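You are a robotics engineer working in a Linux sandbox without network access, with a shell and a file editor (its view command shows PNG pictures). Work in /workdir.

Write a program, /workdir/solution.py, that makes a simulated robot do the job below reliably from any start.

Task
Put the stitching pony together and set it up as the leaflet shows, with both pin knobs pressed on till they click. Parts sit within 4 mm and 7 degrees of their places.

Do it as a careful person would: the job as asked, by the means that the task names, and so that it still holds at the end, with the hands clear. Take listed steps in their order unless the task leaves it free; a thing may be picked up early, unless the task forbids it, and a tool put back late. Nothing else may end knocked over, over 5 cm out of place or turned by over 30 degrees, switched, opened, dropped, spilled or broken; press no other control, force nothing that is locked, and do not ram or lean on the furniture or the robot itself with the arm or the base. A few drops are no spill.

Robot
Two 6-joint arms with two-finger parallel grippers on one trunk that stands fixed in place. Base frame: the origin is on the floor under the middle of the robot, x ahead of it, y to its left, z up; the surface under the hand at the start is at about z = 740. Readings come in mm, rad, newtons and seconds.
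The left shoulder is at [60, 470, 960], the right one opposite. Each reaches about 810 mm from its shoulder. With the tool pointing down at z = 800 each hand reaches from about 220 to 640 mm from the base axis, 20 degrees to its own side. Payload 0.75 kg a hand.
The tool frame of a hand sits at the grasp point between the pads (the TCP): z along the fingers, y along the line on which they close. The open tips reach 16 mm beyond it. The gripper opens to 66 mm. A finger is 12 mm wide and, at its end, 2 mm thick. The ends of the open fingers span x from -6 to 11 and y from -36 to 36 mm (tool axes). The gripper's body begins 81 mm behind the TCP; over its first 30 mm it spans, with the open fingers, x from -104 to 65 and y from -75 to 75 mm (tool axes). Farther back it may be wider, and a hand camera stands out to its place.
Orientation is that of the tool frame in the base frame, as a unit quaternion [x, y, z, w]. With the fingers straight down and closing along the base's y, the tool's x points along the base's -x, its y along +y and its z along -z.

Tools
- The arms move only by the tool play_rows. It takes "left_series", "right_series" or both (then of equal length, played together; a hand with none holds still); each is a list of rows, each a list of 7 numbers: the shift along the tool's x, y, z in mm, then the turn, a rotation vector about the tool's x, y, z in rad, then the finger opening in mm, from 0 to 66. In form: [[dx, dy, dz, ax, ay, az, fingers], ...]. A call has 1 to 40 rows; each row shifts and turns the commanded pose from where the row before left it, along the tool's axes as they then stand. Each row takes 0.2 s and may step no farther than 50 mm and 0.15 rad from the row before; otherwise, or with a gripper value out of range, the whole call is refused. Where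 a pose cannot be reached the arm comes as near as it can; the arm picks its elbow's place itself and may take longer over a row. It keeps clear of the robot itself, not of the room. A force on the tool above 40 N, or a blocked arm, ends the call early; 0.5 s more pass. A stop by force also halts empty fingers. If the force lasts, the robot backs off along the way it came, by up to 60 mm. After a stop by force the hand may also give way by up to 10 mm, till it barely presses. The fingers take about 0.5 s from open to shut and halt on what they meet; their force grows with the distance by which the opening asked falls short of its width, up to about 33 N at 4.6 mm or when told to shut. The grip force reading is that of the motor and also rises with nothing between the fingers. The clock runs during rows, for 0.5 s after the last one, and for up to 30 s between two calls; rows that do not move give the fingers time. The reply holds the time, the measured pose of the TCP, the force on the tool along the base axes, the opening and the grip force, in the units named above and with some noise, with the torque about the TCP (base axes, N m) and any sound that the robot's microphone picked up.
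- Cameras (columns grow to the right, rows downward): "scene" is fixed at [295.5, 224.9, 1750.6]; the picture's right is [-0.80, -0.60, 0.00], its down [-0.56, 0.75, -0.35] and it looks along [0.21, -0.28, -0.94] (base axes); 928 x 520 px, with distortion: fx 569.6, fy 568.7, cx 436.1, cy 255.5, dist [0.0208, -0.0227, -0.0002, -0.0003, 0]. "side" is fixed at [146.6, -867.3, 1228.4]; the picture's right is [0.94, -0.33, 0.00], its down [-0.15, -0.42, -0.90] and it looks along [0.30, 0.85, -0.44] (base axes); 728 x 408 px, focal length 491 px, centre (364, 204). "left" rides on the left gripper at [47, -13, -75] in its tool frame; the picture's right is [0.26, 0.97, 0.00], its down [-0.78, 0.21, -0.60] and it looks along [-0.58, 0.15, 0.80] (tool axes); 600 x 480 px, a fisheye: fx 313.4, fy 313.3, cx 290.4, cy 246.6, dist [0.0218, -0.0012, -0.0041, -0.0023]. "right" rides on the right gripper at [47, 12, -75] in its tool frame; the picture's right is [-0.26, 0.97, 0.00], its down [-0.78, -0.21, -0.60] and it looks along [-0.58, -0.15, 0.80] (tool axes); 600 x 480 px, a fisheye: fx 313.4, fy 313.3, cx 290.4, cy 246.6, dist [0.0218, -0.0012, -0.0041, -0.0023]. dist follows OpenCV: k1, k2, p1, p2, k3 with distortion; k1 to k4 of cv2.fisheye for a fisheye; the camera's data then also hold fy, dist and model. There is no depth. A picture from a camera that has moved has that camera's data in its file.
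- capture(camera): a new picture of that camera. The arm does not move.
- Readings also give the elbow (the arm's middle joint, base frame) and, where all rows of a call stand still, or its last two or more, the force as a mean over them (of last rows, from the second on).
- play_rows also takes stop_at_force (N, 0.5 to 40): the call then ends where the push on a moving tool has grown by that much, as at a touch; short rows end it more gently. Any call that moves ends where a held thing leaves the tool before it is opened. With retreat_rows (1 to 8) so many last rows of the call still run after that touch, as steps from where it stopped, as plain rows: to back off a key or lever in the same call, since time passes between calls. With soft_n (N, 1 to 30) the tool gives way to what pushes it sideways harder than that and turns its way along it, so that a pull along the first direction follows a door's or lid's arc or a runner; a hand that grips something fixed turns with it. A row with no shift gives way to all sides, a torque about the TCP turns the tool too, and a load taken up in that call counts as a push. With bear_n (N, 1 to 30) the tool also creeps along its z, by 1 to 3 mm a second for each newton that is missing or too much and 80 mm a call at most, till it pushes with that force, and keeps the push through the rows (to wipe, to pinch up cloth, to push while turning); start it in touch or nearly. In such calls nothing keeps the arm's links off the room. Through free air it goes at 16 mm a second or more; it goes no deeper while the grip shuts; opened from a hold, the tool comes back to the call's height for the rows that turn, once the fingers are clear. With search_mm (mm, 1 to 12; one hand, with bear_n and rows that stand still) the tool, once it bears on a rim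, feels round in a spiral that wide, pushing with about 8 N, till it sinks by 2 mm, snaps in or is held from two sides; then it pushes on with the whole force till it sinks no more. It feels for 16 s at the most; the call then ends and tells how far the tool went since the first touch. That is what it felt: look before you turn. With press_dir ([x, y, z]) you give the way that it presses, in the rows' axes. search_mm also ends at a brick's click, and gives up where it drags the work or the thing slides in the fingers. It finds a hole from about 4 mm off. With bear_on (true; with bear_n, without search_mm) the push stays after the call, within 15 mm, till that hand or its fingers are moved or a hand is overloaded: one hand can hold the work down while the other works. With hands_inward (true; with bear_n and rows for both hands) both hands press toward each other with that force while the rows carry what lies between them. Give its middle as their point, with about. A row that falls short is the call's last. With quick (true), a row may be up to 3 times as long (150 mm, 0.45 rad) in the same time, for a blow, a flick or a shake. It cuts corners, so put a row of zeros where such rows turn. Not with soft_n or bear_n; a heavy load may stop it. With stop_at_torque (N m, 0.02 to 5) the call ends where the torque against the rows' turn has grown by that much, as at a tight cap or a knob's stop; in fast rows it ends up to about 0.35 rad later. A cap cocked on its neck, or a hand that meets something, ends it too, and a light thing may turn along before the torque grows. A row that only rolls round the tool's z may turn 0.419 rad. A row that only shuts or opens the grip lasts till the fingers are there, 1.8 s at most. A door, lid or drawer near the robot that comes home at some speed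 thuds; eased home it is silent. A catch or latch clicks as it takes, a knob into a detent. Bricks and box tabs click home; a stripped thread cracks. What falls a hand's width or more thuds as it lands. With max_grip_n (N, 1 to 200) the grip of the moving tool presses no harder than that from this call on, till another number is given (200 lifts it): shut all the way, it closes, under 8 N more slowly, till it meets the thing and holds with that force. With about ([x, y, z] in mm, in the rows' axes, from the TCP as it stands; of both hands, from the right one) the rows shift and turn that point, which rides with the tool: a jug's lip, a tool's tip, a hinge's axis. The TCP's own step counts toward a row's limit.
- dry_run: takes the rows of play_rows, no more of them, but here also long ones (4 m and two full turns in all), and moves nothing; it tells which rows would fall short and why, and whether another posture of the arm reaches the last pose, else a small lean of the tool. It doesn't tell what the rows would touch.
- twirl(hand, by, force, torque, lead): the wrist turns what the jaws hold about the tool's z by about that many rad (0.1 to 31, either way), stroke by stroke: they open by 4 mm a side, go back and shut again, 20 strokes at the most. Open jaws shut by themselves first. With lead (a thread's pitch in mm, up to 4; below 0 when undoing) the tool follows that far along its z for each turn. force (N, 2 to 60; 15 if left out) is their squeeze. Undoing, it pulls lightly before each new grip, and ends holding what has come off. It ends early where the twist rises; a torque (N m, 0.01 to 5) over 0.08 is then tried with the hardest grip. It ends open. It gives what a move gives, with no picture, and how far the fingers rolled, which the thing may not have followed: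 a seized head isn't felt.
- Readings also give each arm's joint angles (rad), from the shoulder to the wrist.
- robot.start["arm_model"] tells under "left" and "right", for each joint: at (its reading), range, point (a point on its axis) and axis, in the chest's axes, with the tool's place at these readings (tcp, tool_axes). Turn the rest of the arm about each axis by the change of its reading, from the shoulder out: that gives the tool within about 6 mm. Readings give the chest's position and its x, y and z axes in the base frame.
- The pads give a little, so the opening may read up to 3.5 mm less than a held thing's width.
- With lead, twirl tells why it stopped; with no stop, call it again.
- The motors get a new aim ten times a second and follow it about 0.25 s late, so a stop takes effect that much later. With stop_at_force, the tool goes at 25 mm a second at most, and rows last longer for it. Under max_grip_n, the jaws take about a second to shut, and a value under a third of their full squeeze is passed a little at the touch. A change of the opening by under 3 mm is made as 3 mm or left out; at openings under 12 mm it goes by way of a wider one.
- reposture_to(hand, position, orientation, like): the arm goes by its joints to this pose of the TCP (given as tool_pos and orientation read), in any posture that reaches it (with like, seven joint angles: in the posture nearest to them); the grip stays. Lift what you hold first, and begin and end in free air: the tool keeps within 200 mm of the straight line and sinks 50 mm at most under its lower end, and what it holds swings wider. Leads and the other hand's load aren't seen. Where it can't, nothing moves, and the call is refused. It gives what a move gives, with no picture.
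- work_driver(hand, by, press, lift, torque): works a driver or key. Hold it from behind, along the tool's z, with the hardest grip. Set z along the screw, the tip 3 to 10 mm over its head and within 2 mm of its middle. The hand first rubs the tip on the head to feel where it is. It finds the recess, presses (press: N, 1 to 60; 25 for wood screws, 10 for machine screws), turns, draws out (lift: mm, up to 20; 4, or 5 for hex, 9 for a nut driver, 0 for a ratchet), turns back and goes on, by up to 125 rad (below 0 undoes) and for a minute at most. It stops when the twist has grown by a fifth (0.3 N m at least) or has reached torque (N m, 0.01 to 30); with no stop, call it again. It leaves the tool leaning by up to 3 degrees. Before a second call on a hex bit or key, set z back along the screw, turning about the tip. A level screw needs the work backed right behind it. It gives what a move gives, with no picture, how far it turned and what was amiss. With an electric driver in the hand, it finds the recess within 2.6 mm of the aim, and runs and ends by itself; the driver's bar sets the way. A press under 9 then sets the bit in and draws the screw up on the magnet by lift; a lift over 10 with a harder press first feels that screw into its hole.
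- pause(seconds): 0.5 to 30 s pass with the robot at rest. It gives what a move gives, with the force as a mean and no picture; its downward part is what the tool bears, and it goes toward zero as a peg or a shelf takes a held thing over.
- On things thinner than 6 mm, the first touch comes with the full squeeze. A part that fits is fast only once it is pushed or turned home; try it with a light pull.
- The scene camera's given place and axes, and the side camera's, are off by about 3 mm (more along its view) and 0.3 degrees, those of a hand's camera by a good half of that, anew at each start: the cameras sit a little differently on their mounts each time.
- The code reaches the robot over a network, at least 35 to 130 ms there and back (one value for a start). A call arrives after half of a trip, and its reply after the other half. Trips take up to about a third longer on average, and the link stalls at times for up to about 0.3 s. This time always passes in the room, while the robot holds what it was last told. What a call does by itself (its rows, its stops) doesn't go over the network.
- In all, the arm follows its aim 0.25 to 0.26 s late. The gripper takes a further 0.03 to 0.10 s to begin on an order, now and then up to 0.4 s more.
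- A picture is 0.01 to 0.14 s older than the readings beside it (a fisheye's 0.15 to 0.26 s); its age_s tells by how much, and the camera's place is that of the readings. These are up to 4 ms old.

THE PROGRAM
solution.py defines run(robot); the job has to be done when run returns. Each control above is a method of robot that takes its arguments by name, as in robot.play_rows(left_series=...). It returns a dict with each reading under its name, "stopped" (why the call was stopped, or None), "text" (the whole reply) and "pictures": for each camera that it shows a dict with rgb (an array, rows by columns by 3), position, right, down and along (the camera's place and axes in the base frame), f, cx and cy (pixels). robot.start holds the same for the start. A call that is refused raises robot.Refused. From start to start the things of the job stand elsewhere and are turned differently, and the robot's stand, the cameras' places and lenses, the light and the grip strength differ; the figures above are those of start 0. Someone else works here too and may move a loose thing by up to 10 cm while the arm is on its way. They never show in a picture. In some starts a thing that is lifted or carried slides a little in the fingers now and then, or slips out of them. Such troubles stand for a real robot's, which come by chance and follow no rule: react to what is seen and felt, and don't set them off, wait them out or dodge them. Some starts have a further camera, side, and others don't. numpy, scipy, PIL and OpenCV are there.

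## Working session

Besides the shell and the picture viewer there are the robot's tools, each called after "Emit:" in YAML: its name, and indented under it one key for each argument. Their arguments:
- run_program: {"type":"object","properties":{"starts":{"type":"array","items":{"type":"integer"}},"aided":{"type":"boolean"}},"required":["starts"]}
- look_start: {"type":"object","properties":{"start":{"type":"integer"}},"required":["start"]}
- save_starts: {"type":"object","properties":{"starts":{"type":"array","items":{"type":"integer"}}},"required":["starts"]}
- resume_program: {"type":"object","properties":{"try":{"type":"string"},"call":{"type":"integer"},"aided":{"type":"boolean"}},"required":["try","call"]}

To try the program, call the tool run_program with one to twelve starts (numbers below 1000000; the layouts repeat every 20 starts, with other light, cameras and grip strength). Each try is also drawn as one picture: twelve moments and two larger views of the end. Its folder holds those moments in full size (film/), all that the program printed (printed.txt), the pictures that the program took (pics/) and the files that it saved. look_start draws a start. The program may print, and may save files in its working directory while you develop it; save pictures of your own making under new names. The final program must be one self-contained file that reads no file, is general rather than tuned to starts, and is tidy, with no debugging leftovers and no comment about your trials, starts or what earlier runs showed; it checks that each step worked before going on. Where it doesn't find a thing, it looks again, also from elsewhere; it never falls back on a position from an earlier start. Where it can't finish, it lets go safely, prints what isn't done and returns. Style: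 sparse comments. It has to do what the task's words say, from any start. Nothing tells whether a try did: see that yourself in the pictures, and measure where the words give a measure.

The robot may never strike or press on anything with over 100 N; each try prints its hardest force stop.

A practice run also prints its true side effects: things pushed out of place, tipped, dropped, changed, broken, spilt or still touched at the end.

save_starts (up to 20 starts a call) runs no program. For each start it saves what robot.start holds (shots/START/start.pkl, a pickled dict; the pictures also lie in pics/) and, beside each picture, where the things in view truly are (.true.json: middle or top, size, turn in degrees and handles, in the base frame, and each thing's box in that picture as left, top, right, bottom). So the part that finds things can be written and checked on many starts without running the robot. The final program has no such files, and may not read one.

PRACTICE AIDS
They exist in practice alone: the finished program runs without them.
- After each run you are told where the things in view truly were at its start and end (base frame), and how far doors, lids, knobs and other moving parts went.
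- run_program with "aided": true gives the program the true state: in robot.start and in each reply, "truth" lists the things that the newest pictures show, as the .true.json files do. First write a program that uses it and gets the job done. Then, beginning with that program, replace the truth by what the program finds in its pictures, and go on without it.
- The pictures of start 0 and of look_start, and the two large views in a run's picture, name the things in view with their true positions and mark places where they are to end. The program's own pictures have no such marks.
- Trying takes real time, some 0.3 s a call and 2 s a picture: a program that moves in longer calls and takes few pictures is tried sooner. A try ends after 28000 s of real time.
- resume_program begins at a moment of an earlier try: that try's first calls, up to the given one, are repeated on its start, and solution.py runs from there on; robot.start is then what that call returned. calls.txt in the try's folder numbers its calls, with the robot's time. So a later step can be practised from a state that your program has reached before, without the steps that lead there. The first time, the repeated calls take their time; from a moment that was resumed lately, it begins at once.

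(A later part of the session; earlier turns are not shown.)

```bash
cd /workdir && cat src/c_robot.py src/d_view.py src/e_fit.py
```

```text
# ---------------------------------------------------------------- the robot's build

UPPER_ARM = np.array([59.55, 0, 300])
FOREARM, HAND_LENGTH = 300., 199.7
JOINT_LOW = np.array([-2.6, -1.7, .42, -2.95, .22, -2.95])
JOINT_HIGH = np.array([2.6, 1.18, 2.9, 2.95, 2.05, 2.95])
OPEN = 66.
TIP = np.array([3.8, 0, 16.1])


def spin(axis, a):
    R = np.zeros(np.shape(a) + (3, 3))
    i, j = (axis + 1) % 3, (axis + 2) % 3
    R[..., axis, axis], R[..., i, i], R[..., j, j] = 1, np.cos(a), np.cos(a)
    R[..., j, i], R[..., i, j] = np.sin(a), -np.sin(a)
    return R


def poses(p, R):
    T = np.zeros(np.shape(R)[:-2] + (4, 4))
    T[..., :3, :3], T[..., :3, 3], T[..., 3, 3] = R, p, 1
    return T


def links(q):
    """Poses of upper arm, forearm and tool as seen from the shoulder, for any number of postures."""
    a = np.moveaxis(np.asarray(q, float), -1, 0)
    upper = spin(2, a[0]) @ spin(1, a[1])
    fore = upper @ spin(1, a[2])
    tool = fore @ spin(2, a[3]) @ spin(1, a[4]) @ spin(2, a[5])
    elbow = upper @ UPPER_ARM
    return poses(0, upper), poses(elbow, fore), poses(elbow + fore[..., 2] * FOREARM + tool[..., 2] * HAND_LENGTH, tool)


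def posture(T):
    """Joint angles for tool poses seen from the shoulder; out of reach, the elbow comes out straight."""
    x, y, z = np.moveaxis(T[..., :3, 3] - T[..., :3, 2] * HAND_LENGTH, -1, 0)
    upper, lean, r = norm(UPPER_ARM), np.arctan2(UPPER_ARM[0], UPPER_ARM[2]), np.hypot(x, y)
    bend = np.arccos(np.clip((r * r + z * z - upper ** 2 - FOREARM ** 2) / (2 * upper * FOREARM), -1, 1))
    yaw = np.arctan2(y, x)
    lift = np.arctan2(r, z) - np.arctan2(FOREARM * np.sin(bend), upper + FOREARM * np.cos(bend)) - lean
    M = spin(1, -(lift + bend + lean)) @ spin(2, -yaw) @ T[..., :3, :3]
    return np.stack([yaw, lift, bend + lean, np.arctan2(M[..., 1, 2], M[..., 0, 2]),
                     np.arccos(np.clip(M[..., 2, 2], -1, 1)), np.arctan2(M[..., 2, 1], -M[..., 2, 0])], -1)


def slack(q):
    return np.minimum(q - JOINT_LOW, JOINT_HIGH - q).min(-1)


def tool_jacobian(q):
    """Small motion of the tool, in its own axes, for each joint."""
    upper, fore, tool = links(q)
    wrist = apply(tool, -EZ * HAND_LENGTH)
    axes = np.array([EZ, upper[:3, 1], upper[:3, 1], fore[:3, 2], fore[:3, :3] @ rz(q[3])[:, 1], tool[:3, 2]])
    arms = tool[:3, 3] - np.array([np.zeros(3), np.zeros(3), fore[:3, 3], wrist, wrist, wrist])
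    return np.hstack([np.cross(axes, arms) @ tool[:3, :3], axes @ tool[:3, :3]]).T


def camera_mount(hand):
    side = 1 if hand == 'left' else -1
    along = unit([-.577, side * .1527, .8024])
    down = unit(np.cross(along, [side * .256, .9667, 0]))
    return pose((47.15, -side * 12.45, -75.4), np.c_[np.cross(down, along), down, along])


def finger(side, extra=0.):
    """One finger, grown by extra, with its pad's plane at y = 0."""
    def across(a, b):
        return side * (a - extra), side * (b + extra)
    blade = stack([(16.1 + extra, (-1.3 - extra, 9 + extra), across(.05, .55)),
                   (-46, (-23 - extra, 20.9 + extra), across(5.9, 29.6))], BLACK)
    return Shape(blade, box((-24 - extra, 27.7 + extra), across(6, 27), (-83, -44 + extra), BLACK))


FINGERS = {side: finger(side) for side in (1, -1)}
FINGER_SHADOWS = {side: finger(side, 2.) for side in (1, -1)}
PALM = Shape(box((-32, 22), 150, (-106, -81), BLACK), box((-36, 32), 76, (-225, -106), BLACK),
             box((-110, -32), 48, (-146, -98), BLACK), box((22, 65), 50, (-106, -76), BLACK), step=3)
UPPER_LINK = Shape(box((-38, 38), 80, (-60, 330), BLACK), box((0, 100), 90, (255, 340), BLACK), step=6)
FORE_LINK = Shape(box(70, 84, (-40, 325), BLACK), step=6)
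PLATFORM = Shape(box((-100, 182), 1320, (740, 800), BLACK),
                 *[box(about(60, w), about(y, w), (790, top), BLACK) for y in (-470, 470) for w, top in ((170, 885), (100, 1000))],
                 step=12)
PARK = {'left': np.array([.3, -.6, 1.9, 0, 1.5, 0]), 'right': np.array([-.3, -.6, 1.9, 0, 1.5, 0])}
# ---------------------------------------------------------------- pictures

GAMMA = 2.
BINS = np.array([56, 56, 20])
FEATURE_LO = np.array([-.55, -1.5, -2.3])
FEATURE_HI = np.array([1.35, .95, .75])


def colour_features(rgb, grey):
    c = np.log(np.asarray(rgb, np.float32) / grey.astype(np.float32) + np.float32(.08)) - np.float32(np.log(1.08))
    return np.stack([c[..., 0] - c[..., 1], c[..., 2] - c[..., 1], c[..., 1]], -1)


def colour_table():
    """The chance of each material for every bin of the colour features."""
    axes = [FEATURE_LO[i] + (np.arange(BINS[i]) + .5) * (FEATURE_HI[i] - FEATURE_LO[i]) / BINS[i] for i in range(3)]
    cells = grid(*axes)
    density = np.zeros((BENCH + 1, len(cells)))
    for mat, blobs in COLOURS.items():
        for mean, spread, slope in blobs:
            d = (cells - mean) @ np.array([[1, -slope[2], 0], [0, 1, 0], [-slope[0], -slope[1], 1]])
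            density[mat] += (1 + ((d / spread) ** 2).sum(1) / 10) ** -6.5 / np.prod(spread) / len(blobs)
    return np.float32(density / (.5 * density + .5 * density.sum(0) + .5 * density[BENCH] * (density != density[BENCH]) + .15))


COLOUR_TABLE = colour_table()


class View:
    """One picture with its lens and, for each pixel, the chance of each material."""

    def __init__(self, name, picture, grey=None):
        self.name, self.lens, self.nominal = name, Lens(picture), camera_pose(picture)
        self.rgb = np.ascontiguousarray(picture['rgb'])
        self.image = cv2.GaussianBlur(self.rgb.astype(np.float32), (0, 0), .6)
        self.grey = self._bench_grey(grey)
        bins = (colour_features(self.image, self.grey) - FEATURE_LO) * (BINS / (FEATURE_HI - FEATURE_LO))
        bins = np.clip(bins.astype(np.int32), 0, BINS - 1)
        self.bins = ((bins[..., 0] * BINS[1] + bins[..., 1]) * BINS[2] + bins[..., 2]).astype(np.uint16)

    def _bench_grey(self, known):
        spots = np.stack(np.meshgrid(np.arange(270, 700, 9.), np.arange(-450, 240, 9.), [TABLE]), -1).reshape(-1, 3)
        uv = self.lens.project(apply(inv(self.nominal), spots))
        uv = uv[self.lens.sees(uv)].astype(int)
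        uv = uv[np.unique(uv // 6, axis=0, return_index=True)[1]]
        for c in (self.image[uv[:, 1], uv[:, 0]], self.image[::8, ::8].reshape(-1, 3)):
            c = c[(c.max(1) < 1.45 * c.min(1)) & (c.min(1) > 35)]
            if len(c) > 60:
                c = c[c[:, 1] > .62 * np.percentile(c[:, 1], 85)]
                tint = c / c[:, 1:2]
                return np.median(c[norm(tint - np.median(tint, 0)) <= np.median(norm(tint - np.median(tint, 0)))], 0)
            if known is not None:
                return known
        return np.full(3, 140.)

    def chance(self, mat, uv=None):
        if uv is None:
            return COLOUR_TABLE[mat][self.bins]
        u = np.clip(np.rint(uv[..., 0]).astype(int), 0, self.lens.size[0] - 1)
        v = np.clip(np.rint(uv[..., 1]).astype(int), 0, self.lens.size[1] - 1)
        return COLOUR_TABLE[mat, self.bins[v, u]]

    def profiles(self, uv, normal, mat, reach, step):
        """Along each normal: the offsets (px), colours, strength of the edges, and how much of mat ends there."""
        s = np.arange(-np.ceil(reach), np.ceil(reach) + .1, step)
        line = (uv[:, None] + s[:, None] * normal[:, None]).astype(np.float32)
        side = (normal[:, None, ::-1] * [1, -1]).astype(np.float32)
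        profile = sum(cv2.remap(self.image, line + k * side, None, cv2.INTER_LINEAR, borderMode=cv2.BORDER_REPLICATE)
                      for k in np.float32([-1, 0, 1])) / 3
        n = int(1 / step)
        rise = np.zeros(profile.shape[:2], np.float32)
        rise[:, n:-n] = norm(profile[:, 2 * n:] - profile[:, :-2 * n])
        strength = rise / (.25 * self.grey.mean() + .75 * cv2.blur(profile.mean(2), (4 * n + 1, 1)))
        strength[:, 1:-1] *= (rise[:, 1:-1] >= rise[:, :-2]) & (rise[:, 1:-1] > rise[:, 2:])
        filled = cv2.blur(self.chance(np.maximum(mat, 0)[:, None], line), (3 * n | 1, 1))
        drop, k = np.zeros_like(filled), 3 * n // 2 + n
        drop[:, k:-k] = filled[:, :-2 * k] - filled[:, 2 * k:]
        return s, profile, np.minimum(strength, 1.), np.where(mat[:, None] < 0, np.float32(.6), np.clip(drop, 0, 1))

    def find_edges(self, uv, normal, mat, spread):
        """Offset (px) along each normal to the likeliest edge, and its strength; mat is what lies behind it or -1."""
        s, profile, strength, drop = self.profiles(uv, normal, mat, min(2.5 * spread.max() + 4, 14), .5)
        score = np.sqrt(strength) * (.25 + .75 * drop) * np.exp(-.5 * (s / spread[:, None]) ** 2)
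        best, rows = np.clip(score.argmax(1), 1, len(s) - 2), np.arange(len(uv))
        near = np.clip(best[:, None] + np.arange(-4, 5), 0, len(s) - 1)
        light = np.diff(profile[rows[:, None], near] ** GAMMA, axis=1)
        change = np.maximum((light * light[:, 3:5].sum(1)[:, None]).sum(2), 0) ** 2 + 1e-9
        offset = s[best] + .5 * (change @ np.arange(-3.5, 4)) / change.sum(1)
        found = (np.abs(offset) < 2.5 * spread + 1) & (drop[rows, best] > .15)
        return offset, strength[rows, best] * found


class Outline:
    """The edge points of one body that a camera can see."""

    def __init__(self, view, camera, bodies, k, spacing=3., blockers=()):
        shape, T = bodies[k]
        to_camera = inv(camera) @ T
        eye = inv(to_camera)[:3, 3]
        sight = shape.points - eye
        rng = norm(sight)
        sight /= rng[:, None]
        f1, f2 = (shape.n1 * sight).sum(1), (shape.n2 * sight).sum(1)
        across = np.cross(shape.tangent, sight)
        keep = np.where(shape.smooth, (f1 * f2 < 0) & ~shape.hollow,
                        (shape.outward * sight).sum(1) < (shape.sharpness + .1) * norm(across))
        keep &= shape.rank * spacing < shape.gap * norm(across) * view.lens.f[0] / rng
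        i = np.flatnonzero(keep)
        P = apply(to_camera, shape.points[i])
        i = i[view.lens.sees(view.lens.project(P), 5) & (P[:, 2] > 10)]
        self.body, self.total = k, len(i)
        self.index, self.mat, self.crease = i, np.zeros(0, int), np.zeros(0)
        self.points = self.tangent = np.zeros((0, 3))
        if not len(i):
            return
        across = unit(across[i] * np.where((across[i] * shape.outward[i]).sum(1) < 0, -1, 1)[:, None])
        pixel = (rng[i] / view.lens.f[0])[:, None]
        spots = np.vstack([shape.points[i] + a * pixel * across for a in (0, -1.2, 2)])
        depth, who, mat = (a.reshape(3, -1) for a in cast(bodies, camera[:3, 3], unit(spots - eye) @ T[:3, :3].T))
        seen = (depth[0] > rng[i] - .8) & ~((who[1:] != k) & (depth[1:] < rng[i] - 3)).any(0) & (who[1] == k)
        self.total = int((seen | (who[1] != k) & (who[1] >= 0)).sum())
        if len(blockers):
            seen &= (cast(blockers, camera[:3, 3], sight[i] @ T[:3, :3].T)[0] > rng[i])
        behind = np.where((mat[1] != mat[2]) & (mat[1] != STEEL), mat[1], -1)
        sharp = (who[2] != k) | (np.abs(np.minimum(depth[2], 1e4) - depth[1]) > 8 * pixel[:, 0]) | (mat[1] != mat[2])
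        self.index, self.mat = i[seen], behind[seen]
        self.crease = np.where(sharp, 90, shape.crease[i])[seen]
        self.points = shape.points[self.index]
        self.tangent = np.cross(sight[i], across)[seen]

    def project(self, lens, to_camera):
        """Pixels, outward normals, and how each pixel moves along its normal with the point in the camera frame."""
        P = apply(to_camera, self.points)
        uv = lens.project(P)
        J = np.stack([(lens.project(P + .05 * e) - uv) / .05 for e in np.eye(3)], -1)
        along = unit((J @ (self.tangent @ to_camera[:3, :3].T)[:, :, None])[..., 0])
        normal = along[:, ::-1] * [1, -1]
        return uv, normal, (normal[:, None] @ J)[:, 0]
# ---------------------------------------------------------------- fitting shapes to pictures

RNG = np.random.default_rng(1)


def spread_of(T, shift, turn, centre=np.zeros(3), axes=np.eye(3)):
    """Covariance, in T's own axes, of shifts and of turns about a point of it, both given along outer axes."""
    A = adjoint(pose(centre, T[:3, :3].T @ axes))
    return A @ np.diag(np.r_[np.broadcast_to(shift, 3), np.broadcast_to(turn, 3) * DEG] ** 2 + 1e-12) @ A.T


def silhouette(view, camera, shape, T, mask, value):
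    for piece in shape.pieces:
        if piece.mat is not None:
            ends = piece.verts[np.array(piece.edges)[:, :2]]
            P = (ends[:, 0] + np.linspace(0, 1, 7)[:, None, None] * (ends[:, 1] - ends[:, 0])).reshape(-1, 3)
            P = apply(inv(camera) @ T, P)
            P = P[P[:, 2] > .25 * norm(P)]
            if len(P) > 2:
                cv2.fillConvexPoly(mask, cv2.convexHull(np.int32(np.rint(view.lens.project(P)))), value)


class Evidence:
    """How well each pixel of a shot speaks for a kind, leaving out what other bodies account for."""

    # Weights against and for, over: bare table, backdrop, print, a body of another colour, one of the same colour.
    SAY = np.float32([[1, .3, .5, .25, .3], [1, .05, .3, 1, 0]])

    def __init__(self, shot, kind, others, blur=.8):
        self.shot, self.kind = shot, kind
        width, height = shot.lens.size
        taken = np.zeros((height, width), np.uint8)
        bodies = [(shape, T, 2 if shape is LEAFLET.shape else 4 if np.isin(shape.mats, kind.mats).any() else 3)
                  for shape, T in others + shot.blockers]
        for shape, T, value in sorted(bodies, key=lambda b: b[2]):
            silhouette(shot, shot.pose, shape, T, taken, value)
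        taken = np.maximum(cv2.dilate(taken, np.ones((3, 3), np.uint8)), shot.backdrop())
        self.maps = np.zeros((len(kind.mats), height, width), np.float32)
        for i, mat in enumerate(kind.mats):
            E = 2 * shot.chance(mat) - 1
            E *= self.SAY[(E > 0) * 1, taken]
            self.maps[i] = cv2.GaussianBlur(E * shot.lens.field, (0, 0), blur)

    def at(self, P, layer=0):
        uv = np.rint(self.shot.lens.project(P)).astype(np.int32)
        width, height = self.shot.lens.size
        return self.maps[layer, np.clip(uv[..., 1], 0, height - 1), np.clip(uv[..., 0], 0, width - 1)]

    def votes(self, spots):
        P = apply(inv(self.shot.pose), spots).astype(np.float32)
        return self.at(P, np.arange(len(self.maps))[:, None]).max(0)

    def _sample(self, Ts, count):
        """Evidence at points of the surface, and of a grown copy of it, each with the area that it shows."""
        shape = self.kind.shape
        X = (inv(self.shot.pose) @ Ts).astype(np.float32)
        turn, shift = X[:, :3, :3].transpose(0, 2, 1), X[:, None, :3, 3]
        face, normal = shape.face[:count], shape.face_normal[:count]
        layer = np.searchsorted(self.kind.mats, shape.face_mat[:count])
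        grown = 1 + max(9, shape.radius / 4) / (shape.hi - shape.lo)
        P = np.float32(face) @ turn + shift
        area = np.maximum(-(P * (np.float32(normal) @ turn)).sum(-1) / norm(P), 0) * np.float32(shape.area / count)
        rim = np.float32(shape.middle + (face - shape.middle) * grown) @ turn + shift
        return self.at(P, layer), area, self.at(rim, layer), area * np.float32(grown.prod() * norm(normal / grown))

    def score(self, Ts, count=150):
        """For many poses: the area (mm^2) that agrees in colour, less that of a rim around it."""
        inner, area, outer, grown = self._sample(Ts, count)
        return 1.6 * (inner * area).sum(1) - 1.35 * (outer * grown).sum(1) * area.sum(1) / grown.sum(1)

    def fill(self, T):
        inner, area, outer, grown = self._sample(T[None], 400)
        return np.array([(inner * area).sum(), (np.abs(inner) * area).sum(),
                         (outer * grown).sum() - (inner * area).sum(), grown.sum() - area.sum()])

    def worth(self, T):
        pixel = norm(apply(T, self.kind.shape.middle) - self.shot.pose[:3, 3]) / self.shot.lens.f[0]
        return self.fill(T)[0] / pixel ** .7


def scatter(Ts, cov, scale):
    values, vectors = np.linalg.eigh(cov)
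    d = (RNG.normal(size=(len(Ts), 6)) * np.sqrt(np.maximum(values, 0))) @ vectors.T * scale
    return Ts @ poses(d[:, :3], Rotation.from_rotvec(d[:, 3:]).as_matrix())


def shake(Ts, middle, shift, turn, scale):
    """Random shifts and turns about the middle, along the room's axes."""
    R = Rotation.from_rotvec(RNG.normal(size=(len(Ts), 3)) * turn * scale).as_matrix() @ Ts[:, :3, :3]
    centre = Ts[:, :3, :3] @ middle + Ts[:, :3, 3] + RNG.normal(size=(len(Ts), 3)) * shift * scale
    return poses(centre - R @ middle, R)


def climb(score, Ts, vary, rounds=10, brood=16):
    """Improves each pose by random trials of shrinking size; returns them best first."""
    Ts, best = Ts.copy(), score(Ts)
    for k in range(rounds):
        trials = vary(np.repeat(Ts, brood, 0), .12 ** (k / rounds) * RNG.uniform(.2, 1, (len(Ts) * brood, 1)))
        marks = score(trials).reshape(len(Ts), brood)
        better = marks.max(1) > best
        Ts[better] = trials.reshape(len(Ts), brood, 4, 4)[np.arange(len(Ts)), marks.argmax(1)][better]
        best = np.maximum(best, marks.max(1))
    order = np.argsort(-best)
    return Ts[order], best[order]


class Fit:
    """A shape drawn onto the edges in some shots, from a first guess, under a prior about T."""

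    def __init__(self, shape, T, cov, shots, others, guess=None, reach=None):
        self.T = T if guess is None else guess
        stiffness = np.linalg.inv(cov)
        search = cov if reach is None else reach
        for _ in range(3):
            bodies = others + [(shape, self.T)]
            self.outlines = [(s, Outline(s, s.pose, bodies, len(others), 3.5, s.blockers)) for s in shots]
            moved = self._agree(stiffness, between(T, self.T), search)
            if moved < 2:
                break
            search = search * .3
        for spread in (1.5, 1.1, .95):
            H, g = self._measure(spread)
            step = np.linalg.solve(H + stiffness, g - stiffness @ between(T, self.T))
            self.T, self.H, self.g = nudge(self.T, step), H, g - H @ step
        self.share = self.hits / max(self.points, 1)
        self.whole = self.points / max(sum(o.total for _, o in self.outlines), 1)

    def _lines(self):
        for shot, outline in self.outlines:
            if len(outline.index) >= 4:
                X = inv(shot.pose) @ self.T
                uv, normal, G = outline.project(shot.lens, X)
                G = G @ X[:3, :3]
                yield shot, outline, uv, normal, np.c_[G, np.cross(outline.points, G)]

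    def _agree(self, stiffness, strayed, search):
        """From many starts at once, slides the outline to where most of it lies on edges; gives the move (px)."""
        lines = list(self._lines())
        if not lines:
            return 0.
        J = np.vstack([line[-1] for line in lines])
        haze = min(np.percentile(((J @ search) * J).sum(1), 80) ** .5, 14)
        if haze < .8:
            return 0.
        marks, starts = [], int(20 + 10 * haze)
        for shot, outline, uv, normal, _ in lines:
            s, _, strength, drop = shot.profiles(uv, normal, outline.mat, 3 * haze + 5, 1.)
            marks.append(np.minimum(strength / .25, 1) * (strength > .08) * (.1 + drop) * (outline.crease >= 40)[:, None])
        marks, rows = np.vstack(marks).astype(np.float32), np.arange(len(J))
        squares, trust = (J[:, :, None] * J[:, None]).reshape(-1, 36), min(1, 60 / len(J))
        d = RNG.multivariate_normal(np.zeros(6), search, starts, check_valid='ignore') * np.linspace(0, 1.6, starts)[:, None]
        for width in np.repeat(np.geomspace(max(haze / 2.5, 1), .9, 4), 2):
            bell = np.exp(-.5 * ((s[:, None] - s) / width) ** 2).astype(np.float32)
            mass, moment = marks @ bell, (marks * s.astype(np.float32)) @ bell
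            at = np.clip(np.rint(d @ J.T - s[0]).astype(int), 0, len(s) - 1)
            weight = np.minimum(mass[rows, at], 1)
            target = moment[rows, at] / (mass[rows, at] + 1e-9)
            gain = 3 * trust / width ** 2
            d = np.linalg.solve(gain * (weight @ squares).reshape(-1, 6, 6) + stiffness,
                                (gain * (weight * target) @ J - stiffness @ strayed)[:, :, None])[..., 0]
        best = d[np.argmax(trust * weight.sum(1) - .4 * (((d + strayed) @ stiffness) * (d + strayed)).sum(1))]
        self.T = nudge(self.T, best)
        return np.percentile(np.abs(J @ best), 90)

    def _measure(self, spread):
        H, g = np.zeros((6, 6)), np.zeros(6)
        self.points = self.hits = self.inner_hits = 0
        for shot, outline, uv, normal, J in self._lines():
            offset, strength = shot.find_edges(uv, normal, outline.mat, np.full(len(uv), spread))
            rim, good = outline.crease >= 90, (strength > .08) & (outline.crease >= 40)
            weight = good * np.minimum(strength / .3, 1) ** 2 / (1 + (offset / (.8 * spread)) ** 2) ** 2 / .4
            near = good * np.minimum(strength / .2, 1) * np.exp(-.5 * offset ** 2)
            self.points, self.hits = self.points + rim.sum(), self.hits + near[rim].sum()
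            self.inner_hits += near[~rim].sum()
            # Blur and shadow move all rims in or out alike, and no model is exact: both cap what one shot can tell.
            J = np.c_[J, rim]
            h, b = J.T @ (J * weight[:, None]), J.T @ (weight * offset)
            h[6, 6] += 1 / .35 ** 2
            h, b = h[:6, :6] - np.outer(h[:6, 6], h[6, :6]) / h[6, 6], b[:6] - h[:6, 6] * b[6] / h[6, 6]
            X, centre = inv(shot.pose) @ self.T, outline.points.mean(0)
            P = apply(X, outline.points)
            pixel, size = norm(P).mean() / shot.lens.f[0], norm(outline.points - centre).mean() + 1
            across = np.hypot(.12, .25 * pixel)
            floor = spread_of(X, [across, across, 2.5 * across], np.hypot(.05, across / size / DEG), centre,
                              turn_onto(EZ, P.mean(0)))
            damp = np.linalg.inv(np.eye(6) + h @ floor)
            H, g = H + damp @ h, g + damp @ b
        return (H + H.T) / 2, g
```

```bash
cd /workdir && cat src/f_world.py src/g_find.py
```

```text
# ---------------------------------------------------------------- the estimate of the whole scene

class Frame:
    """A pose relative to a parent frame; its error is six entries of the world's covariance."""

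    def __init__(self, world, T, parent=None, shift=0., turn=0.):
        self.world, self.T, self.parent = world, T, parent
        self.slot = slice(6 * len(world.frames), 6 * len(world.frames) + 6)
        world.frames.append(self)
        world.cov = np.pad(world.cov, (0, 6))
        self.forget(spread_of(pose(), shift, turn))

    @property
    def pose(self):
        return self.T if self.parent is None else self.parent.pose @ self.T

    def own_jacobian(self):
        return np.eye(6)

    def step(self, d):
        self.T = nudge(self.T, d)

    def jacobian(self, relative_to=None):
        J = np.zeros((6, len(self.world.cov))) if self.parent is None else adjoint(inv(self.T)) @ self.parent.jacobian()
        J[:, self.slot] = self.own_jacobian()
        if relative_to is not None:
            J -= adjoint(inv(self.pose) @ relative_to.pose) @ relative_to.jacobian()
        return J

    def doubt(self, relative_to=None):
        J = self.jacobian(relative_to)
        return J @ self.world.cov @ J.T + 1e-10 * np.eye(6)

    def forget(self, cov):
        self.world.cov[self.slot], self.world.cov[:, self.slot] = 0, 0
        self.world.cov[self.slot, self.slot] = cov

    def loosen(self, cov):
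        self.world.cov[self.slot, self.slot] += cov

    def attach(self, parent):
        A = np.eye(len(self.world.cov))
        A[self.slot] = self.jacobian(parent)
        self.T, self.parent = self.pose if parent is None else inv(parent.pose) @ self.pose, parent
        self.world.cov = A @ self.world.cov @ A.T


class Joints(Frame):
    """The tool as the joints give it; its error lies in the joints' zeros."""

    def __init__(self, world, shoulder):
        self.q, self.zeros = np.zeros(6), np.zeros(6)
        super().__init__(world, pose(), shoulder)

    def own_jacobian(self):
        return tool_jacobian(self.q + self.zeros)

    def step(self, d):
        self.zeros = self.zeros + d
        self.T = links(self.q + self.zeros)[2]


class Limb:
    """Where one arm and its camera truly are."""

    def __init__(self, world, hand, shoulder):
        self.hand, self.width, self.origin = hand, OPEN, shoulder
        self.shoulder = Frame(world, pose(shoulder))
        self.joints = Joints(world, self.shoulder)
        self.tool = Frame(world, pose(), self.joints)
        self.camera = Frame(world, camera_mount(hand), self.tool, (1.2, 1.2, 2.4), .14)
        self.forget()

    def forget(self):
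        self.shoulder.T = pose(self.origin)
        self.shoulder.forget(spread_of(pose(), (4, 4, 1.5), (.4, .4, .05)))
        self.joints.forget(np.diag((np.array([1, .8, .8, 2.5, 2, 2.5]) * DEG) ** 2))

    def read(self, q, width):
        moved = np.abs(q - self.joints.q).max()
        self.joints.q, self.width = q, width
        self.joints.step(np.zeros(6))
        if moved > .12:
            self.tool.T = pose()
            self.tool.forget(spread_of(pose(), .3, .08))
            self.joints.loosen(np.eye(6) * (.004 * DEG) ** 2)
        else:
            self.tool.loosen(spread_of(pose(), .03 + 1.5 * moved, .01 + .4 * moved))

    def posture(self, T):
        """The joint readings at which the tool truly stands at T."""
        return posture(inv(self.shoulder.T) @ T) - self.joints.zeros

    def tool_at(self, q):
        return self.shoulder.T @ links(q + self.joints.zeros)[2]

    def gazes(self, target, eyes, rolls):
        """Tool poses, by eye and roll, that show the target in the clear upper middle of the hand's picture."""
        mount = self.camera.T
        gaze = turn_onto(mount[:3, :3] @ unit([0, -.3, 1]), EZ)
        way = unit(target - np.atleast_2d(eyes))
        facing = spin(2, np.arctan2(way[:, 1], way[:, 0])) @ spin(1, np.arccos(way[:, 2]))
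        R = facing[:, None] @ spin(2, rolls) @ gaze
        return poses(np.atleast_2d(eyes)[:, None] - R @ mount[:3, 3], R)

    def solids(self, own_camera=False):
        tool = self.tool.pose
        fingers = [(FINGER_SHADOWS[side], tool @ pose((0, side * self.width / 2, 0))) for side in (1, -1)]
        upper, fore, _ = links(self.joints.q + self.joints.zeros)
        rest = [(PALM, tool), (FORE_LINK, self.shoulder.T @ fore), (UPPER_LINK, self.shoulder.T @ upper)]
        return fingers if own_camera else fingers + rest


class Thing(Frame):
    def __init__(self, world, kind):
        super().__init__(world, pose())
        self.kind, self.shape, self.found, self.seated = kind, kind.shape, False, False
        self.merit = 0.

    def put(self, T, parent=None, shift=4., turn=5.):
        """Sets it down at T, relative to the parent; flat on the table, it can only slide and spin."""
        self.T, self.parent, self.found = T, parent, True
        rest = self.lying(T) if parent is None else None
        if rest is None:
            self.forget(spread_of(T, shift, turn, self.shape.middle))
        else:
            self.T = rest
            self.forget(spread_of(rest, (shift, shift, .3), (.2, .2, turn), self.shape.middle))

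    def lying(self, T):
        return resting(self.kind, T)


def resting(kind, T, height=3., tilt=3.5):
    """The pose flat on the table that is next to T, if there is one."""
    middle = kind.shape.middle
    ups = np.array([S[:3, :3] @ U[2, :3] for U in kind.rests for S in kind.alike])
    up = ups[(ups @ T[2, :3]).argmax()]
    if kind.turned and abs(up[2]) < .99:
        up = np.r_[unit(T[2, :2]) * norm(up[:2]), up[2]]
    R = turn_onto(T[:3, :3] @ up, EZ) @ T[:3, :3]
    flat = pose(apply(T, middle) - R @ middle, R)
    lift = TABLE - apply(flat, kind.shape.hull)[:, 2].min() + (kind.shape.lo[2] if up[2] > .99 else 0)
    return shifted(flat, EZ * lift) if abs(lift) < height and up @ T[2, :3] > np.cos(tilt * DEG) else None


class Shot(View):
    """A picture together with the state of the robot when it was taken."""

    def __init__(self, world, name, picture):
        super().__init__(name, picture, world.greys.get(name))
        world.greys[name] = self.grey
        if name not in world.cameras:
            world.cameras[name] = Frame(world, self.nominal, None, (3.5, 3.5, 6), .4)
        self.camera, self.world = world.cameras[name], world
        self.readings = {hand: (limb.joints.q, limb.width) for hand, limb in world.limbs.items()}
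        self.refresh()

    def refresh(self):
        self.pose = self.camera.pose
        self.blockers = [solid for hand, limb in self.world.limbs.items() for solid in limb.solids(hand == self.name)]

    def backdrop(self):
        """Which pixels look past the table."""
        width, height = self.lens.size
        rays = self.lens.rays(grid(np.arange(1.5, height, 4), np.arange(1.5, width, 4), 0)[:, 1::-1]) @ self.pose[:3, :3].T
        spots = self.pose[:3, 3] + rays * (self.pose[2, 3] - TABLE) / np.maximum(-rays[:, 2:], 1e-3)
        off = np.uint8(self.world.inset(spots) < 0).reshape(len(np.arange(1.5, height, 4)), -1)
        return cv2.resize(off, (width, height), interpolation=cv2.INTER_NEAREST) > 0

    def bare(self, spots):
        """The chance that the bare table shows at these points; nan where they are out of view."""
        P = apply(inv(self.pose), spots)
        uv = self.lens.project(P)
        return np.where(self.lens.sees(uv) & (P[..., 2] > 10), self.chance(BENCH, uv) + self.chance(CREAM, uv), np.nan)


class World:
    def __init__(self, shoulders):
        self.frames, self.cov, self.greys, self.things = [], np.zeros((0, 0)), {}, []
        self.edge = np.array([200., 0.])
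        self.limbs = {hand: Limb(self, hand, shoulders[hand]) for hand in HANDS}
        self.cameras = {hand: limb.camera for hand, limb in self.limbs.items()}

    def add(self, kind):
        self.things.append(Thing(self, kind))
        return self.things[-1]

    def inset(self, P):
        """How far points lie within the part of the table that is in use."""
        x, y = P[..., 0], P[..., 1]
        return np.minimum(np.minimum(x - self.edge[0] - self.edge[1] * y, 1000 - x), 780 - np.abs(y))

    def bodies(self, without=()):
        return [(t.shape, t.pose) for t in self.things if t.found and t not in without]

    def correct(self, frame, reference, X, H, g=np.zeros(6)):
        """Takes in that the frame was measured at X from the reference, with information H and gradient g there."""
        taken = np.zeros(len(self.cov))
        for _ in range(3):
            J = frame.jacobian(reference)
            gain = self.cov @ J.T @ np.linalg.inv(np.eye(6) + H @ J @ self.cov @ J.T)
            now = frame.pose if reference is None else inv(reference.pose) @ frame.pose
            change = gain @ (g + H @ (between(now, X) + J @ taken)) - taken
            taken += change
            for f in self.frames:
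                f.step(change[f.slot])
            if np.abs(change).max() < .2:
                break
        self.cov -= gain @ H @ J @ self.cov
        self.cov = (self.cov + self.cov.T) / 2

    def recall(self, readings):
        for hand, (q, width) in readings.items():
            self.limbs[hand].read(q, width)

    def haze(self, shot, thing, cov):
        """How far (px) the thing may be from where it is expected in the shot; None if it is out of view."""
        X = inv(shot.pose) @ thing.pose
        P = thing.shape.face[:60]
        P = P[shot.lens.sees(shot.lens.project(apply(X, P)))]
        if len(P) < 6:
            return None
        rays = P[::6] - inv(X)[:3, 3]
        levers, sight = np.array([np.c_[np.eye(3), -skew(p)] for p in P[::6]]), unit(rays)[:, :, None]
        levers -= sight * (sight.transpose(0, 2, 1) @ levers)
        return np.sqrt(np.einsum('nij,jk,nik->n', levers, cov, levers).max()) * shot.lens.f[0] / norm(rays).mean()

    def match_colours(self, shot, thing, cov, haze):
        T, shape = thing.pose, thing.shape
        evidence, stiffness = Evidence(shot, thing.kind, self.bodies([thing]), 1 + haze / 25), np.linalg.inv(cov)

        def score(Ts):
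            D = inv(T) @ Ts
            d = np.c_[D[:, :3, 3], Rotation.from_matrix(D[:, :3, :3]).as_rotvec()]
            return evidence.score(Ts, 500) - shape.area / 1500 * ((d @ stiffness) * d).sum(1)
        trials = scatter(np.tile(T, (300, 1, 1)), cov, 1.2)
        return climb(score, trials[np.argsort(-score(trials))[:3]], lambda Ts, s: scatter(Ts, cov, .8 * s), 12)[0][0]

    def measure(self, shot, thing, extra=0.):
        """Fits one thing in a shot, about where it may be; None if too little of it can be seen."""
        shot.refresh()
        T, cov = thing.pose, thing.doubt(shot.camera) + extra
        haze, guess, reach = self.haze(shot, thing, cov), None, 2 * cov
        if haze is None:
            return None
        if haze > 9 and STEEL not in thing.kind.mats:
            guess, size = self.match_colours(shot, thing, cov, haze), thing.shape.radius
            rough = spread_of(guess, 2.5 + size / 30, 1 + 200 / size, thing.shape.middle)
            reach = np.linalg.inv(np.linalg.inv(rough) + np.linalg.inv(2 * cov))
        fit = Fit(thing.shape, T, cov, [shot], self.bodies([thing]), guess, reach)
        if fit.points < 8:
            return None
        d = between(T, fit.T)
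        fit.surprise = np.sqrt(d @ np.linalg.solve(cov, d))
        return fit

    def track(self, shot, thing, extra=0., enough=.55):
        fit = self.measure(shot, thing, extra)
        if fit:
            fit.good = fit.share > enough and fit.hits > 6 and fit.surprise < 5.5
        if fit and fit.good:
            thing.loosen(extra)
            self.correct(thing, shot.camera, inv(shot.pose) @ fit.T, fit.H, fit.g)
            shot.refresh()
        return fit

    def fit_fingers(self, shot):
        """Finds how the camera sits on the hand from the open fingers in its picture."""
        limb = self.limbs[shot.name]
        blades = Shape(*[Piece(FINGERS[s].pieces[0].verts + (0, s * limb.width / 2, 0), BLACK) for s in (1, -1)])
        blades.rank[blades.points[:, 2] < -28] = np.inf
        shot.refresh()
        shot.blockers = []
        fit = Fit(blades, limb.tool.pose, limb.tool.doubt(limb.camera), [shot], [])
        if fit.share > .4:
            self.correct(limb.tool, limb.camera, inv(shot.pose) @ fit.T, fit.H, fit.g)
        shot.refresh()
        return fit
# ---------------------------------------------------------------- finding things

FIELD_LO, FIELD_HI = np.array([215., -640.]), np.array([900., 680.])
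CUBE_TURNS = Rotation.create_group('O').as_matrix()


def distinct(kind, Ts, count, gap, turn=np.inf):
    """The numbers of the first poses that differ from all before them."""
    middles, keep = Ts[:, :3, :3] @ kind.shape.middle + Ts[:, :3, 3], []
    for k in range(len(Ts)):
        near = [j for j in keep if norm(middles[j] - middles[k]) < gap]
        if all(turn < 4 and kind.apart(Ts[j], Ts[k])[1] > turn for j in near):
            keep.append(k)
            if len(keep) == count:
                break
    return keep


class Search:
    """Looks for one more thing of a kind in some shots."""

    def __init__(self, kind, shots, others):
        self.kind, self.shape, self.shots, self.others = kind, kind.shape, shots, others
        self.evidence = [Evidence(shot, kind, others) for shot in shots]
        self.corners = self.shape.hull[::1 + len(self.shape.hull) // 40]
        self.count = int(np.clip(self.shape.area / 90, 130, 700))

    def score(self, Ts, count, evidence=None):
        evidence = evidence or self.evidence
        sunk = TABLE - (Ts[:, 2, :3] @ self.corners.T).min(1) - Ts[:, 2, 3]
        return sum(e.score(Ts, count) for e in evidence) - np.maximum(sunk - 1, 0) * self.shape.area * len(evidence) / 100

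    def showing(self, T, count):
        """The evidence of those shots that show most of a thing at T."""
        marks = np.array([e.worth(T) for e in self.evidence])
        return [self.evidence[k] for k in np.argsort(-marks)[:count] if marks[k] > 0]

    def guesses(self, flat, near=None, reach=np.inf, count=10):
        shape, size = self.shape, self.shape.radius
        step = np.clip(size / 8, 4, 14)
        rests = self.kind.rests[:1] if self.kind.fixture else self.kind.rests
        levels = np.unique([np.round(apply(T, shape.centre)[2] / 8) * 8 for T in rests]) if flat else [15, 35, 60, 90]
        lo, hi = (FIELD_LO, FIELD_HI) if near is None else (near[:2] - reach, near[:2] + reach)
        spots = grid(np.arange(lo[0], hi[0], step), np.arange(lo[1], hi[1], step), TABLE + np.array(levels))
        votes = sum(e.votes(spots) for e in self.evidence)
        cell = np.unique((spots[:, :2] // max(size, 25)), axis=0, return_inverse=True)[1].ravel()
        weight = np.maximum(votes - .2, 0) ** 3
        weight /= np.bincount(cell, weight)[cell] ** .6 + 1e-9
        if not weight.any():
            return np.zeros((0, 4, 4))
        n = 1500 if flat else 2500
        spots = spots[RNG.choice(len(spots), n, p=weight / weight.sum())]
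        if flat:
            Ts = poses(0, spin(2, RNG.uniform(0, 2 * np.pi, n))) @ np.array(rests)[RNG.integers(len(rests), size=n)]
        else:
            Ts = poses(0, Rotation.from_quat(RNG.normal(size=(n, 4))).as_matrix())
        anchor = (shape.face[RNG.integers(len(shape.face), size=n)] + shape.centre) / 2
        shift = spots - (Ts[:, :3, :3] @ anchor[:, :, None])[..., 0] - Ts[:, :3, 3]
        Ts[:, :3, 3] += np.c_[shift[:, :2], np.full(n, TABLE)] if flat else shift
        Ts = Ts[np.argsort(-self.score(Ts, self.count // 3))[:500]]
        return Ts[distinct(self.kind, Ts, count, max(size * .7, 20), np.inf if flat else 1.)]

    def improve(self, Ts, flat, scale=1., evidence=None):
        shift, turn = np.array([1, 1, not flat]) * self.shape.radius / 5, np.array([not flat, not flat, 1.5]) * .25
        return climb(lambda Us: self.score(Us, self.count, evidence), Ts,
                     lambda Us, s: shake(Us, self.shape.middle, shift, turn, s * scale), 8, 12)

    def lookalikes(self, T):
        """T, and T turned in the ways that leave its outline much the same."""
        size = self.shape.hi - self.shape.lo
        Ts = np.array([T] + [T @ self.kind.about_middle(R) for R in CUBE_TURNS
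                             if (np.abs(R) @ size)[size.argmax()] > .55 * size.max()])
        Ts = Ts[distinct(self.kind, Ts, 24, 1e3, .5)]
        return Ts[Ts[:, 2, 2] > .9] if self.kind.fixture else Ts

    def settle(self, T, views=4):
        """The best fit among the poses that look like T, flat on the table or not."""
        evidence = self.showing(T, views)
        if not evidence:
            return None
        shots, middle = [e.shot for e in evidence], self.shape.middle
        Ts = self.lookalikes(T)
        flat = np.array([U for U in (resting(self.kind, U, 25, 25) for U in Ts) if U is not None])
        options = list(zip(*self.improve(flat, True, .4, evidence))) if len(flat) else []
        if self.kind.leans or not len(flat):
            options += [(U, mark * .97) for U, mark in zip(*self.improve(Ts, False, .4, evidence))]
        options.sort(key=lambda option: -option[1])
        best = None
        for U, mark in options[:8]:
            if mark < options[0][1] - .3 * abs(options[0][1]):
                break
            for _ in range(2):
                rest = resting(self.kind, U)
                U = U if rest is None else rest
                shift, turn = 2 + self.shape.radius / 30, 1 + 150 / self.shape.radius
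                cov = spread_of(U, shift, turn, middle) if rest is None else spread_of(
                    U, (shift, shift, .4), (.3, .3, turn), middle)
                fit = Fit(self.shape, U, cov, shots, self.others)
                U = fit.T
                if rest is not None or resting(self.kind, U) is None:
                    break
            fit.mark = (fit.hits + .5 * fit.inner_hits - .4 * fit.points) * (.93 if rest is None else 1)
            if best is None or fit.mark > best.mark:
                best = fit
        inner, inner_area, outer, outer_area = sum(e.fill(best.T) for e in evidence)
        best.contrast = inner / (inner_area + 1e-6) - outer / (outer_area + 1e-6)
        best.merit = best.share * min(best.contrast, 1) * min(best.points / 40, 1)
        return best

    def find(self, near=None, reach=np.inf, anyhow=False):
        """The best fit among the likeliest places, or None."""
        options, best = [], None
        for flat in (True, False) if self.kind.leans or anyhow else (True,):
            Ts = self.guesses(flat, near, reach)
            if len(Ts):
                options += zip(*self.improve(Ts, flat))
        Ts = np.array([T for T, mark in sorted(options, key=lambda option: -option[1]) if mark > 0]).reshape(-1, 4, 4)
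        for T in Ts[distinct(self.kind, Ts, 6, self.shape.radius * .5)]:
            fit = self.settle(T)
            if fit and .25 < fit.merit < .7:
                fit = max(fit, self.settle(fit.T) or fit, key=lambda f: f.merit)
            if fit and (best is None or fit.merit > best.merit):
                best = fit
            if best and best.merit > .7:
                break
        return best


def find_leaflets(shots, others):
    """Poses of the leaflets that stand behind the work, from the pale border of their paper."""
    t = np.linspace(.04, .96, 14)[:, None]
    low, high, half = np.array([0, 0, 3.]), np.array([147, 0, 263.]), EY * 210
    slope = unit(high - low)
    border = np.vstack([low + half * (2 * t - 1), high + half * (2 * t - 1), low + (high - low) * t + half,
                        low + (high - low) * t - half])
    inward = np.repeat([slope, -slope, -EY, EY], len(t), 0)
    spots = np.float32([border + 4 * inward, border - 5 * inward])
    weight = np.repeat([2, .5, 1, 1], len(t))

    def score(Ts, evidence):
        marks = 0
        for e in evidence:
            X = np.float32(inv(e.shot.pose) @ Ts)
            inside, outside = e.at(spots[:, None] @ X[:, :3, :3].transpose(0, 2, 1) + X[:, None, :3, 3])
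            marks = marks + (np.minimum(inside, .6) - outside) * (inside * outside != 0) @ weight
        return marks

    coarse, fine = ([Evidence(shot, LEAFLET, others, blur) for shot in shots] for blur in (2., .8))
    places = grid(np.arange(600, 940, 9), np.arange(-1000, 1000, 30), np.arange(-24, 25, 4) * DEG)
    Ts = poses(places * [1, 1, 0] + EZ * TABLE, spin(2, places[:, 2]))
    Ts = Ts[np.argsort(-score(Ts, coarse[:3]))[:800]]
    Ts, marks = climb(lambda Us: score(Us, fine), Ts[distinct(LEAFLET, Ts, 40, 40)],
                      lambda Us, s: shake(Us, low, np.array([8, 30, 0]), EZ * .05, s))
    found = []
    for k in distinct(LEAFLET, Ts, 3, 400):
        fit = Fit(LEAFLET.shape, Ts[k], spread_of(Ts[k], (3, 3, 1), (.2, .5, 1)), shots, others)
        fit.mark = marks[k]
        found.append(fit)
    return found


def find_table_edge(shots):
    """The table's front edge, as x at y = 0 and its slope."""
    lines, y = grid(np.arange(150, 420, 2), np.arange(-6, 7) * .01, 0), np.arange(-450, 450, 15.)
    spots = np.stack(np.broadcast_arrays(lines[:, :1] + lines[:, 1:2] * y, y, TABLE), -1)
    marks = sum(np.nan_to_num(shot.bare(spots + a * EX) - shot.bare(spots - a * EX)) for shot in shots for a in (4, 12, 30))
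    return lines[marks.sum(1).argmax(), :2]


class Scene(World):
    """The world with the things of the job in it, and the means to find them."""

    def __init__(self, shoulders):
        super().__init__(shoulders)
        self.base, self.rack, self.tray = (self.add(kind) for kind in (BASE, RACK, TRAY))
        self.parts = [self.add(kind) for kind in (BAR, JAW, JAW, SPACER, COVER, COVER, BLUE_REEL, GOLD_REEL, NEEDLE_CASE,
                                                  WAX, WEDGE, WASHER, KNOB, KNOB, PIN, PIN)]
        self.clutter, self.unsafe = np.zeros((0, 3)), np.zeros((0, 3))

    def revisit(self, shots):
        """Goes through earlier shots, each with the arms as they then stood."""
        now = {hand: (limb.joints.q, limb.width) for hand, limb in self.limbs.items()}
        for shot in shots:
            self.recall(shot.readings)
            shot.refresh()
            yield shot
        self.recall(now)

    def seek(self, thing, shots, near=None, reach=np.inf, anyhow=False, enough=.42):
        """Searches for a thing, and keeps the better of what it finds and what it had."""
        search = Search(thing.kind, shots, self.bodies([thing]))
        fits = [search.settle(thing.pose, 6)] if thing.found else []
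        if not fits or not fits[0] or fits[0].merit < .78:
            fits.append(search.find(near, reach, anyhow))
        best = max((fit for fit in fits if fit), key=lambda fit: fit.merit, default=None)
        thing.merit, thing.found = best.merit if best else 0., False
        if thing.merit > enough:
            thing.put(best.T, None, 2., 60 / thing.shape.radius + 1)
        return thing.found

    def calibrate(self, shots):
        """Finds the base and the holders, and from them how the arms and cameras truly stand."""
        fixed, fixtures = [shot for shot in shots if shot.name not in HANDS], (self.base, self.rack, self.tray)
        self.edge = find_table_edge(fixed)
        if not any(self.seek(self.base, some, enough=.3) for some in [fixed, fixed] + [[shot] for shot in shots]):
            return False
        for shot in self.revisit(shots):
            if shot.name in HANDS:
                self.fit_fingers(shot)
        for turn in range(5):
            self.base.put(self.base.T, None, 8, 2.5)
            for limb in self.limbs.values():
                limb.forget()
            fits = [self.measure(shot, self.base) for shot in self.revisit(shots)]
            order = [shots[k] for k in np.argsort([-fit.hits * fit.share ** 6 if fit else 0 for fit in fits])]
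            shares = {hand: [] for hand in self.cameras}
            for shot in self.revisit(order):
                fits = [self.track(shot, thing, enough=.68 if turn == 1 else .6) for thing in fixtures if thing.found]
                shares[shot.name] += [fits[0].share] if fits[0] else []
            if turn and all(np.median(shares[hand] or 0) > .78 - .03 * turn for hand in HANDS):
                self.correct(self.base, None, self.base.pose, np.diag([1e2, 1e2, 0, 0, 0, 1e6]))
                return True
            self.edge = find_table_edge(list(self.revisit(shots)))
            for thing in fixtures:
                self.seek(thing, shots, enough=.3 if thing is self.base else .42)
        return False

    def chart(self, shots):
        shots = list(self.revisit(shots))
        fixed = [shot for shot in shots if shot.name not in HANDS]
        if not any(thing.kind is LEAFLET for thing in self.things):
            for fit in find_leaflets(fixed + shots[len(fixed) + 2::3], self.bodies()):
                if fit.share > .35 and fit.mark > 35:
                    self.add(LEAFLET).put(fit.T)
        coloured = [thing for thing in self.parts if thing.kind is not PIN and not thing.seated]
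        for turn in range(3):
            for thing in coloured + [self.rack, self.tray] * (turn == 1):
                if not thing.found or turn == 1 and (thing.kind.leans or thing.merit < .7):
                    self.seek(thing, shots, anyhow=turn == 2, enough=.42 if turn else .55)
        for pin, hole in zip(self.parts[-2:], TRAY_PINS):
            if self.tray.found and not pin.found:
                pin.put(self.tray.pose @ hole, None, 1.2, 2.)
        self.map_clutter(shots)

    def map_clutter(self, shots):
        """Marks the spots of the table on which some other thing lies, and those not known to be bare."""
        spots = grid(np.arange(FIELD_LO[0], FIELD_HI[0], 6), np.arange(FIELD_LO[1], FIELD_HI[1], 6), TABLE + 4)
        views, bare, flat = np.zeros((3, len(spots)))
        for shot in shots:
            hidden = np.zeros(shot.bins.shape, np.uint8)
            for shape, T in self.bodies() + shot.blockers:
                silhouette(shot, shot.pose, shape, T, hidden, 1)
            P = apply(inv(shot.pose), spots)
            uv, chance = shot.lens.project(P), shot.bare(spots)
            seen = np.isfinite(chance)
            seen[seen] = cv2.dilate(hidden, np.ones((5, 5), np.uint8))[tuple(uv[seen, ::-1].astype(int).T)] == 0
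            weight = seen * (300 / np.maximum(norm(P), 250))
            views, bare, flat = views + weight, bare + weight * np.nan_to_num(chance), flat + weight * shot.chance(GREEN, uv)
        self.unsafe = spots[bare < .3 * views]
        self.clutter = spots[(bare + flat < .25 * views) & (views > .2) & (self.inset(spots) > 8)]
```

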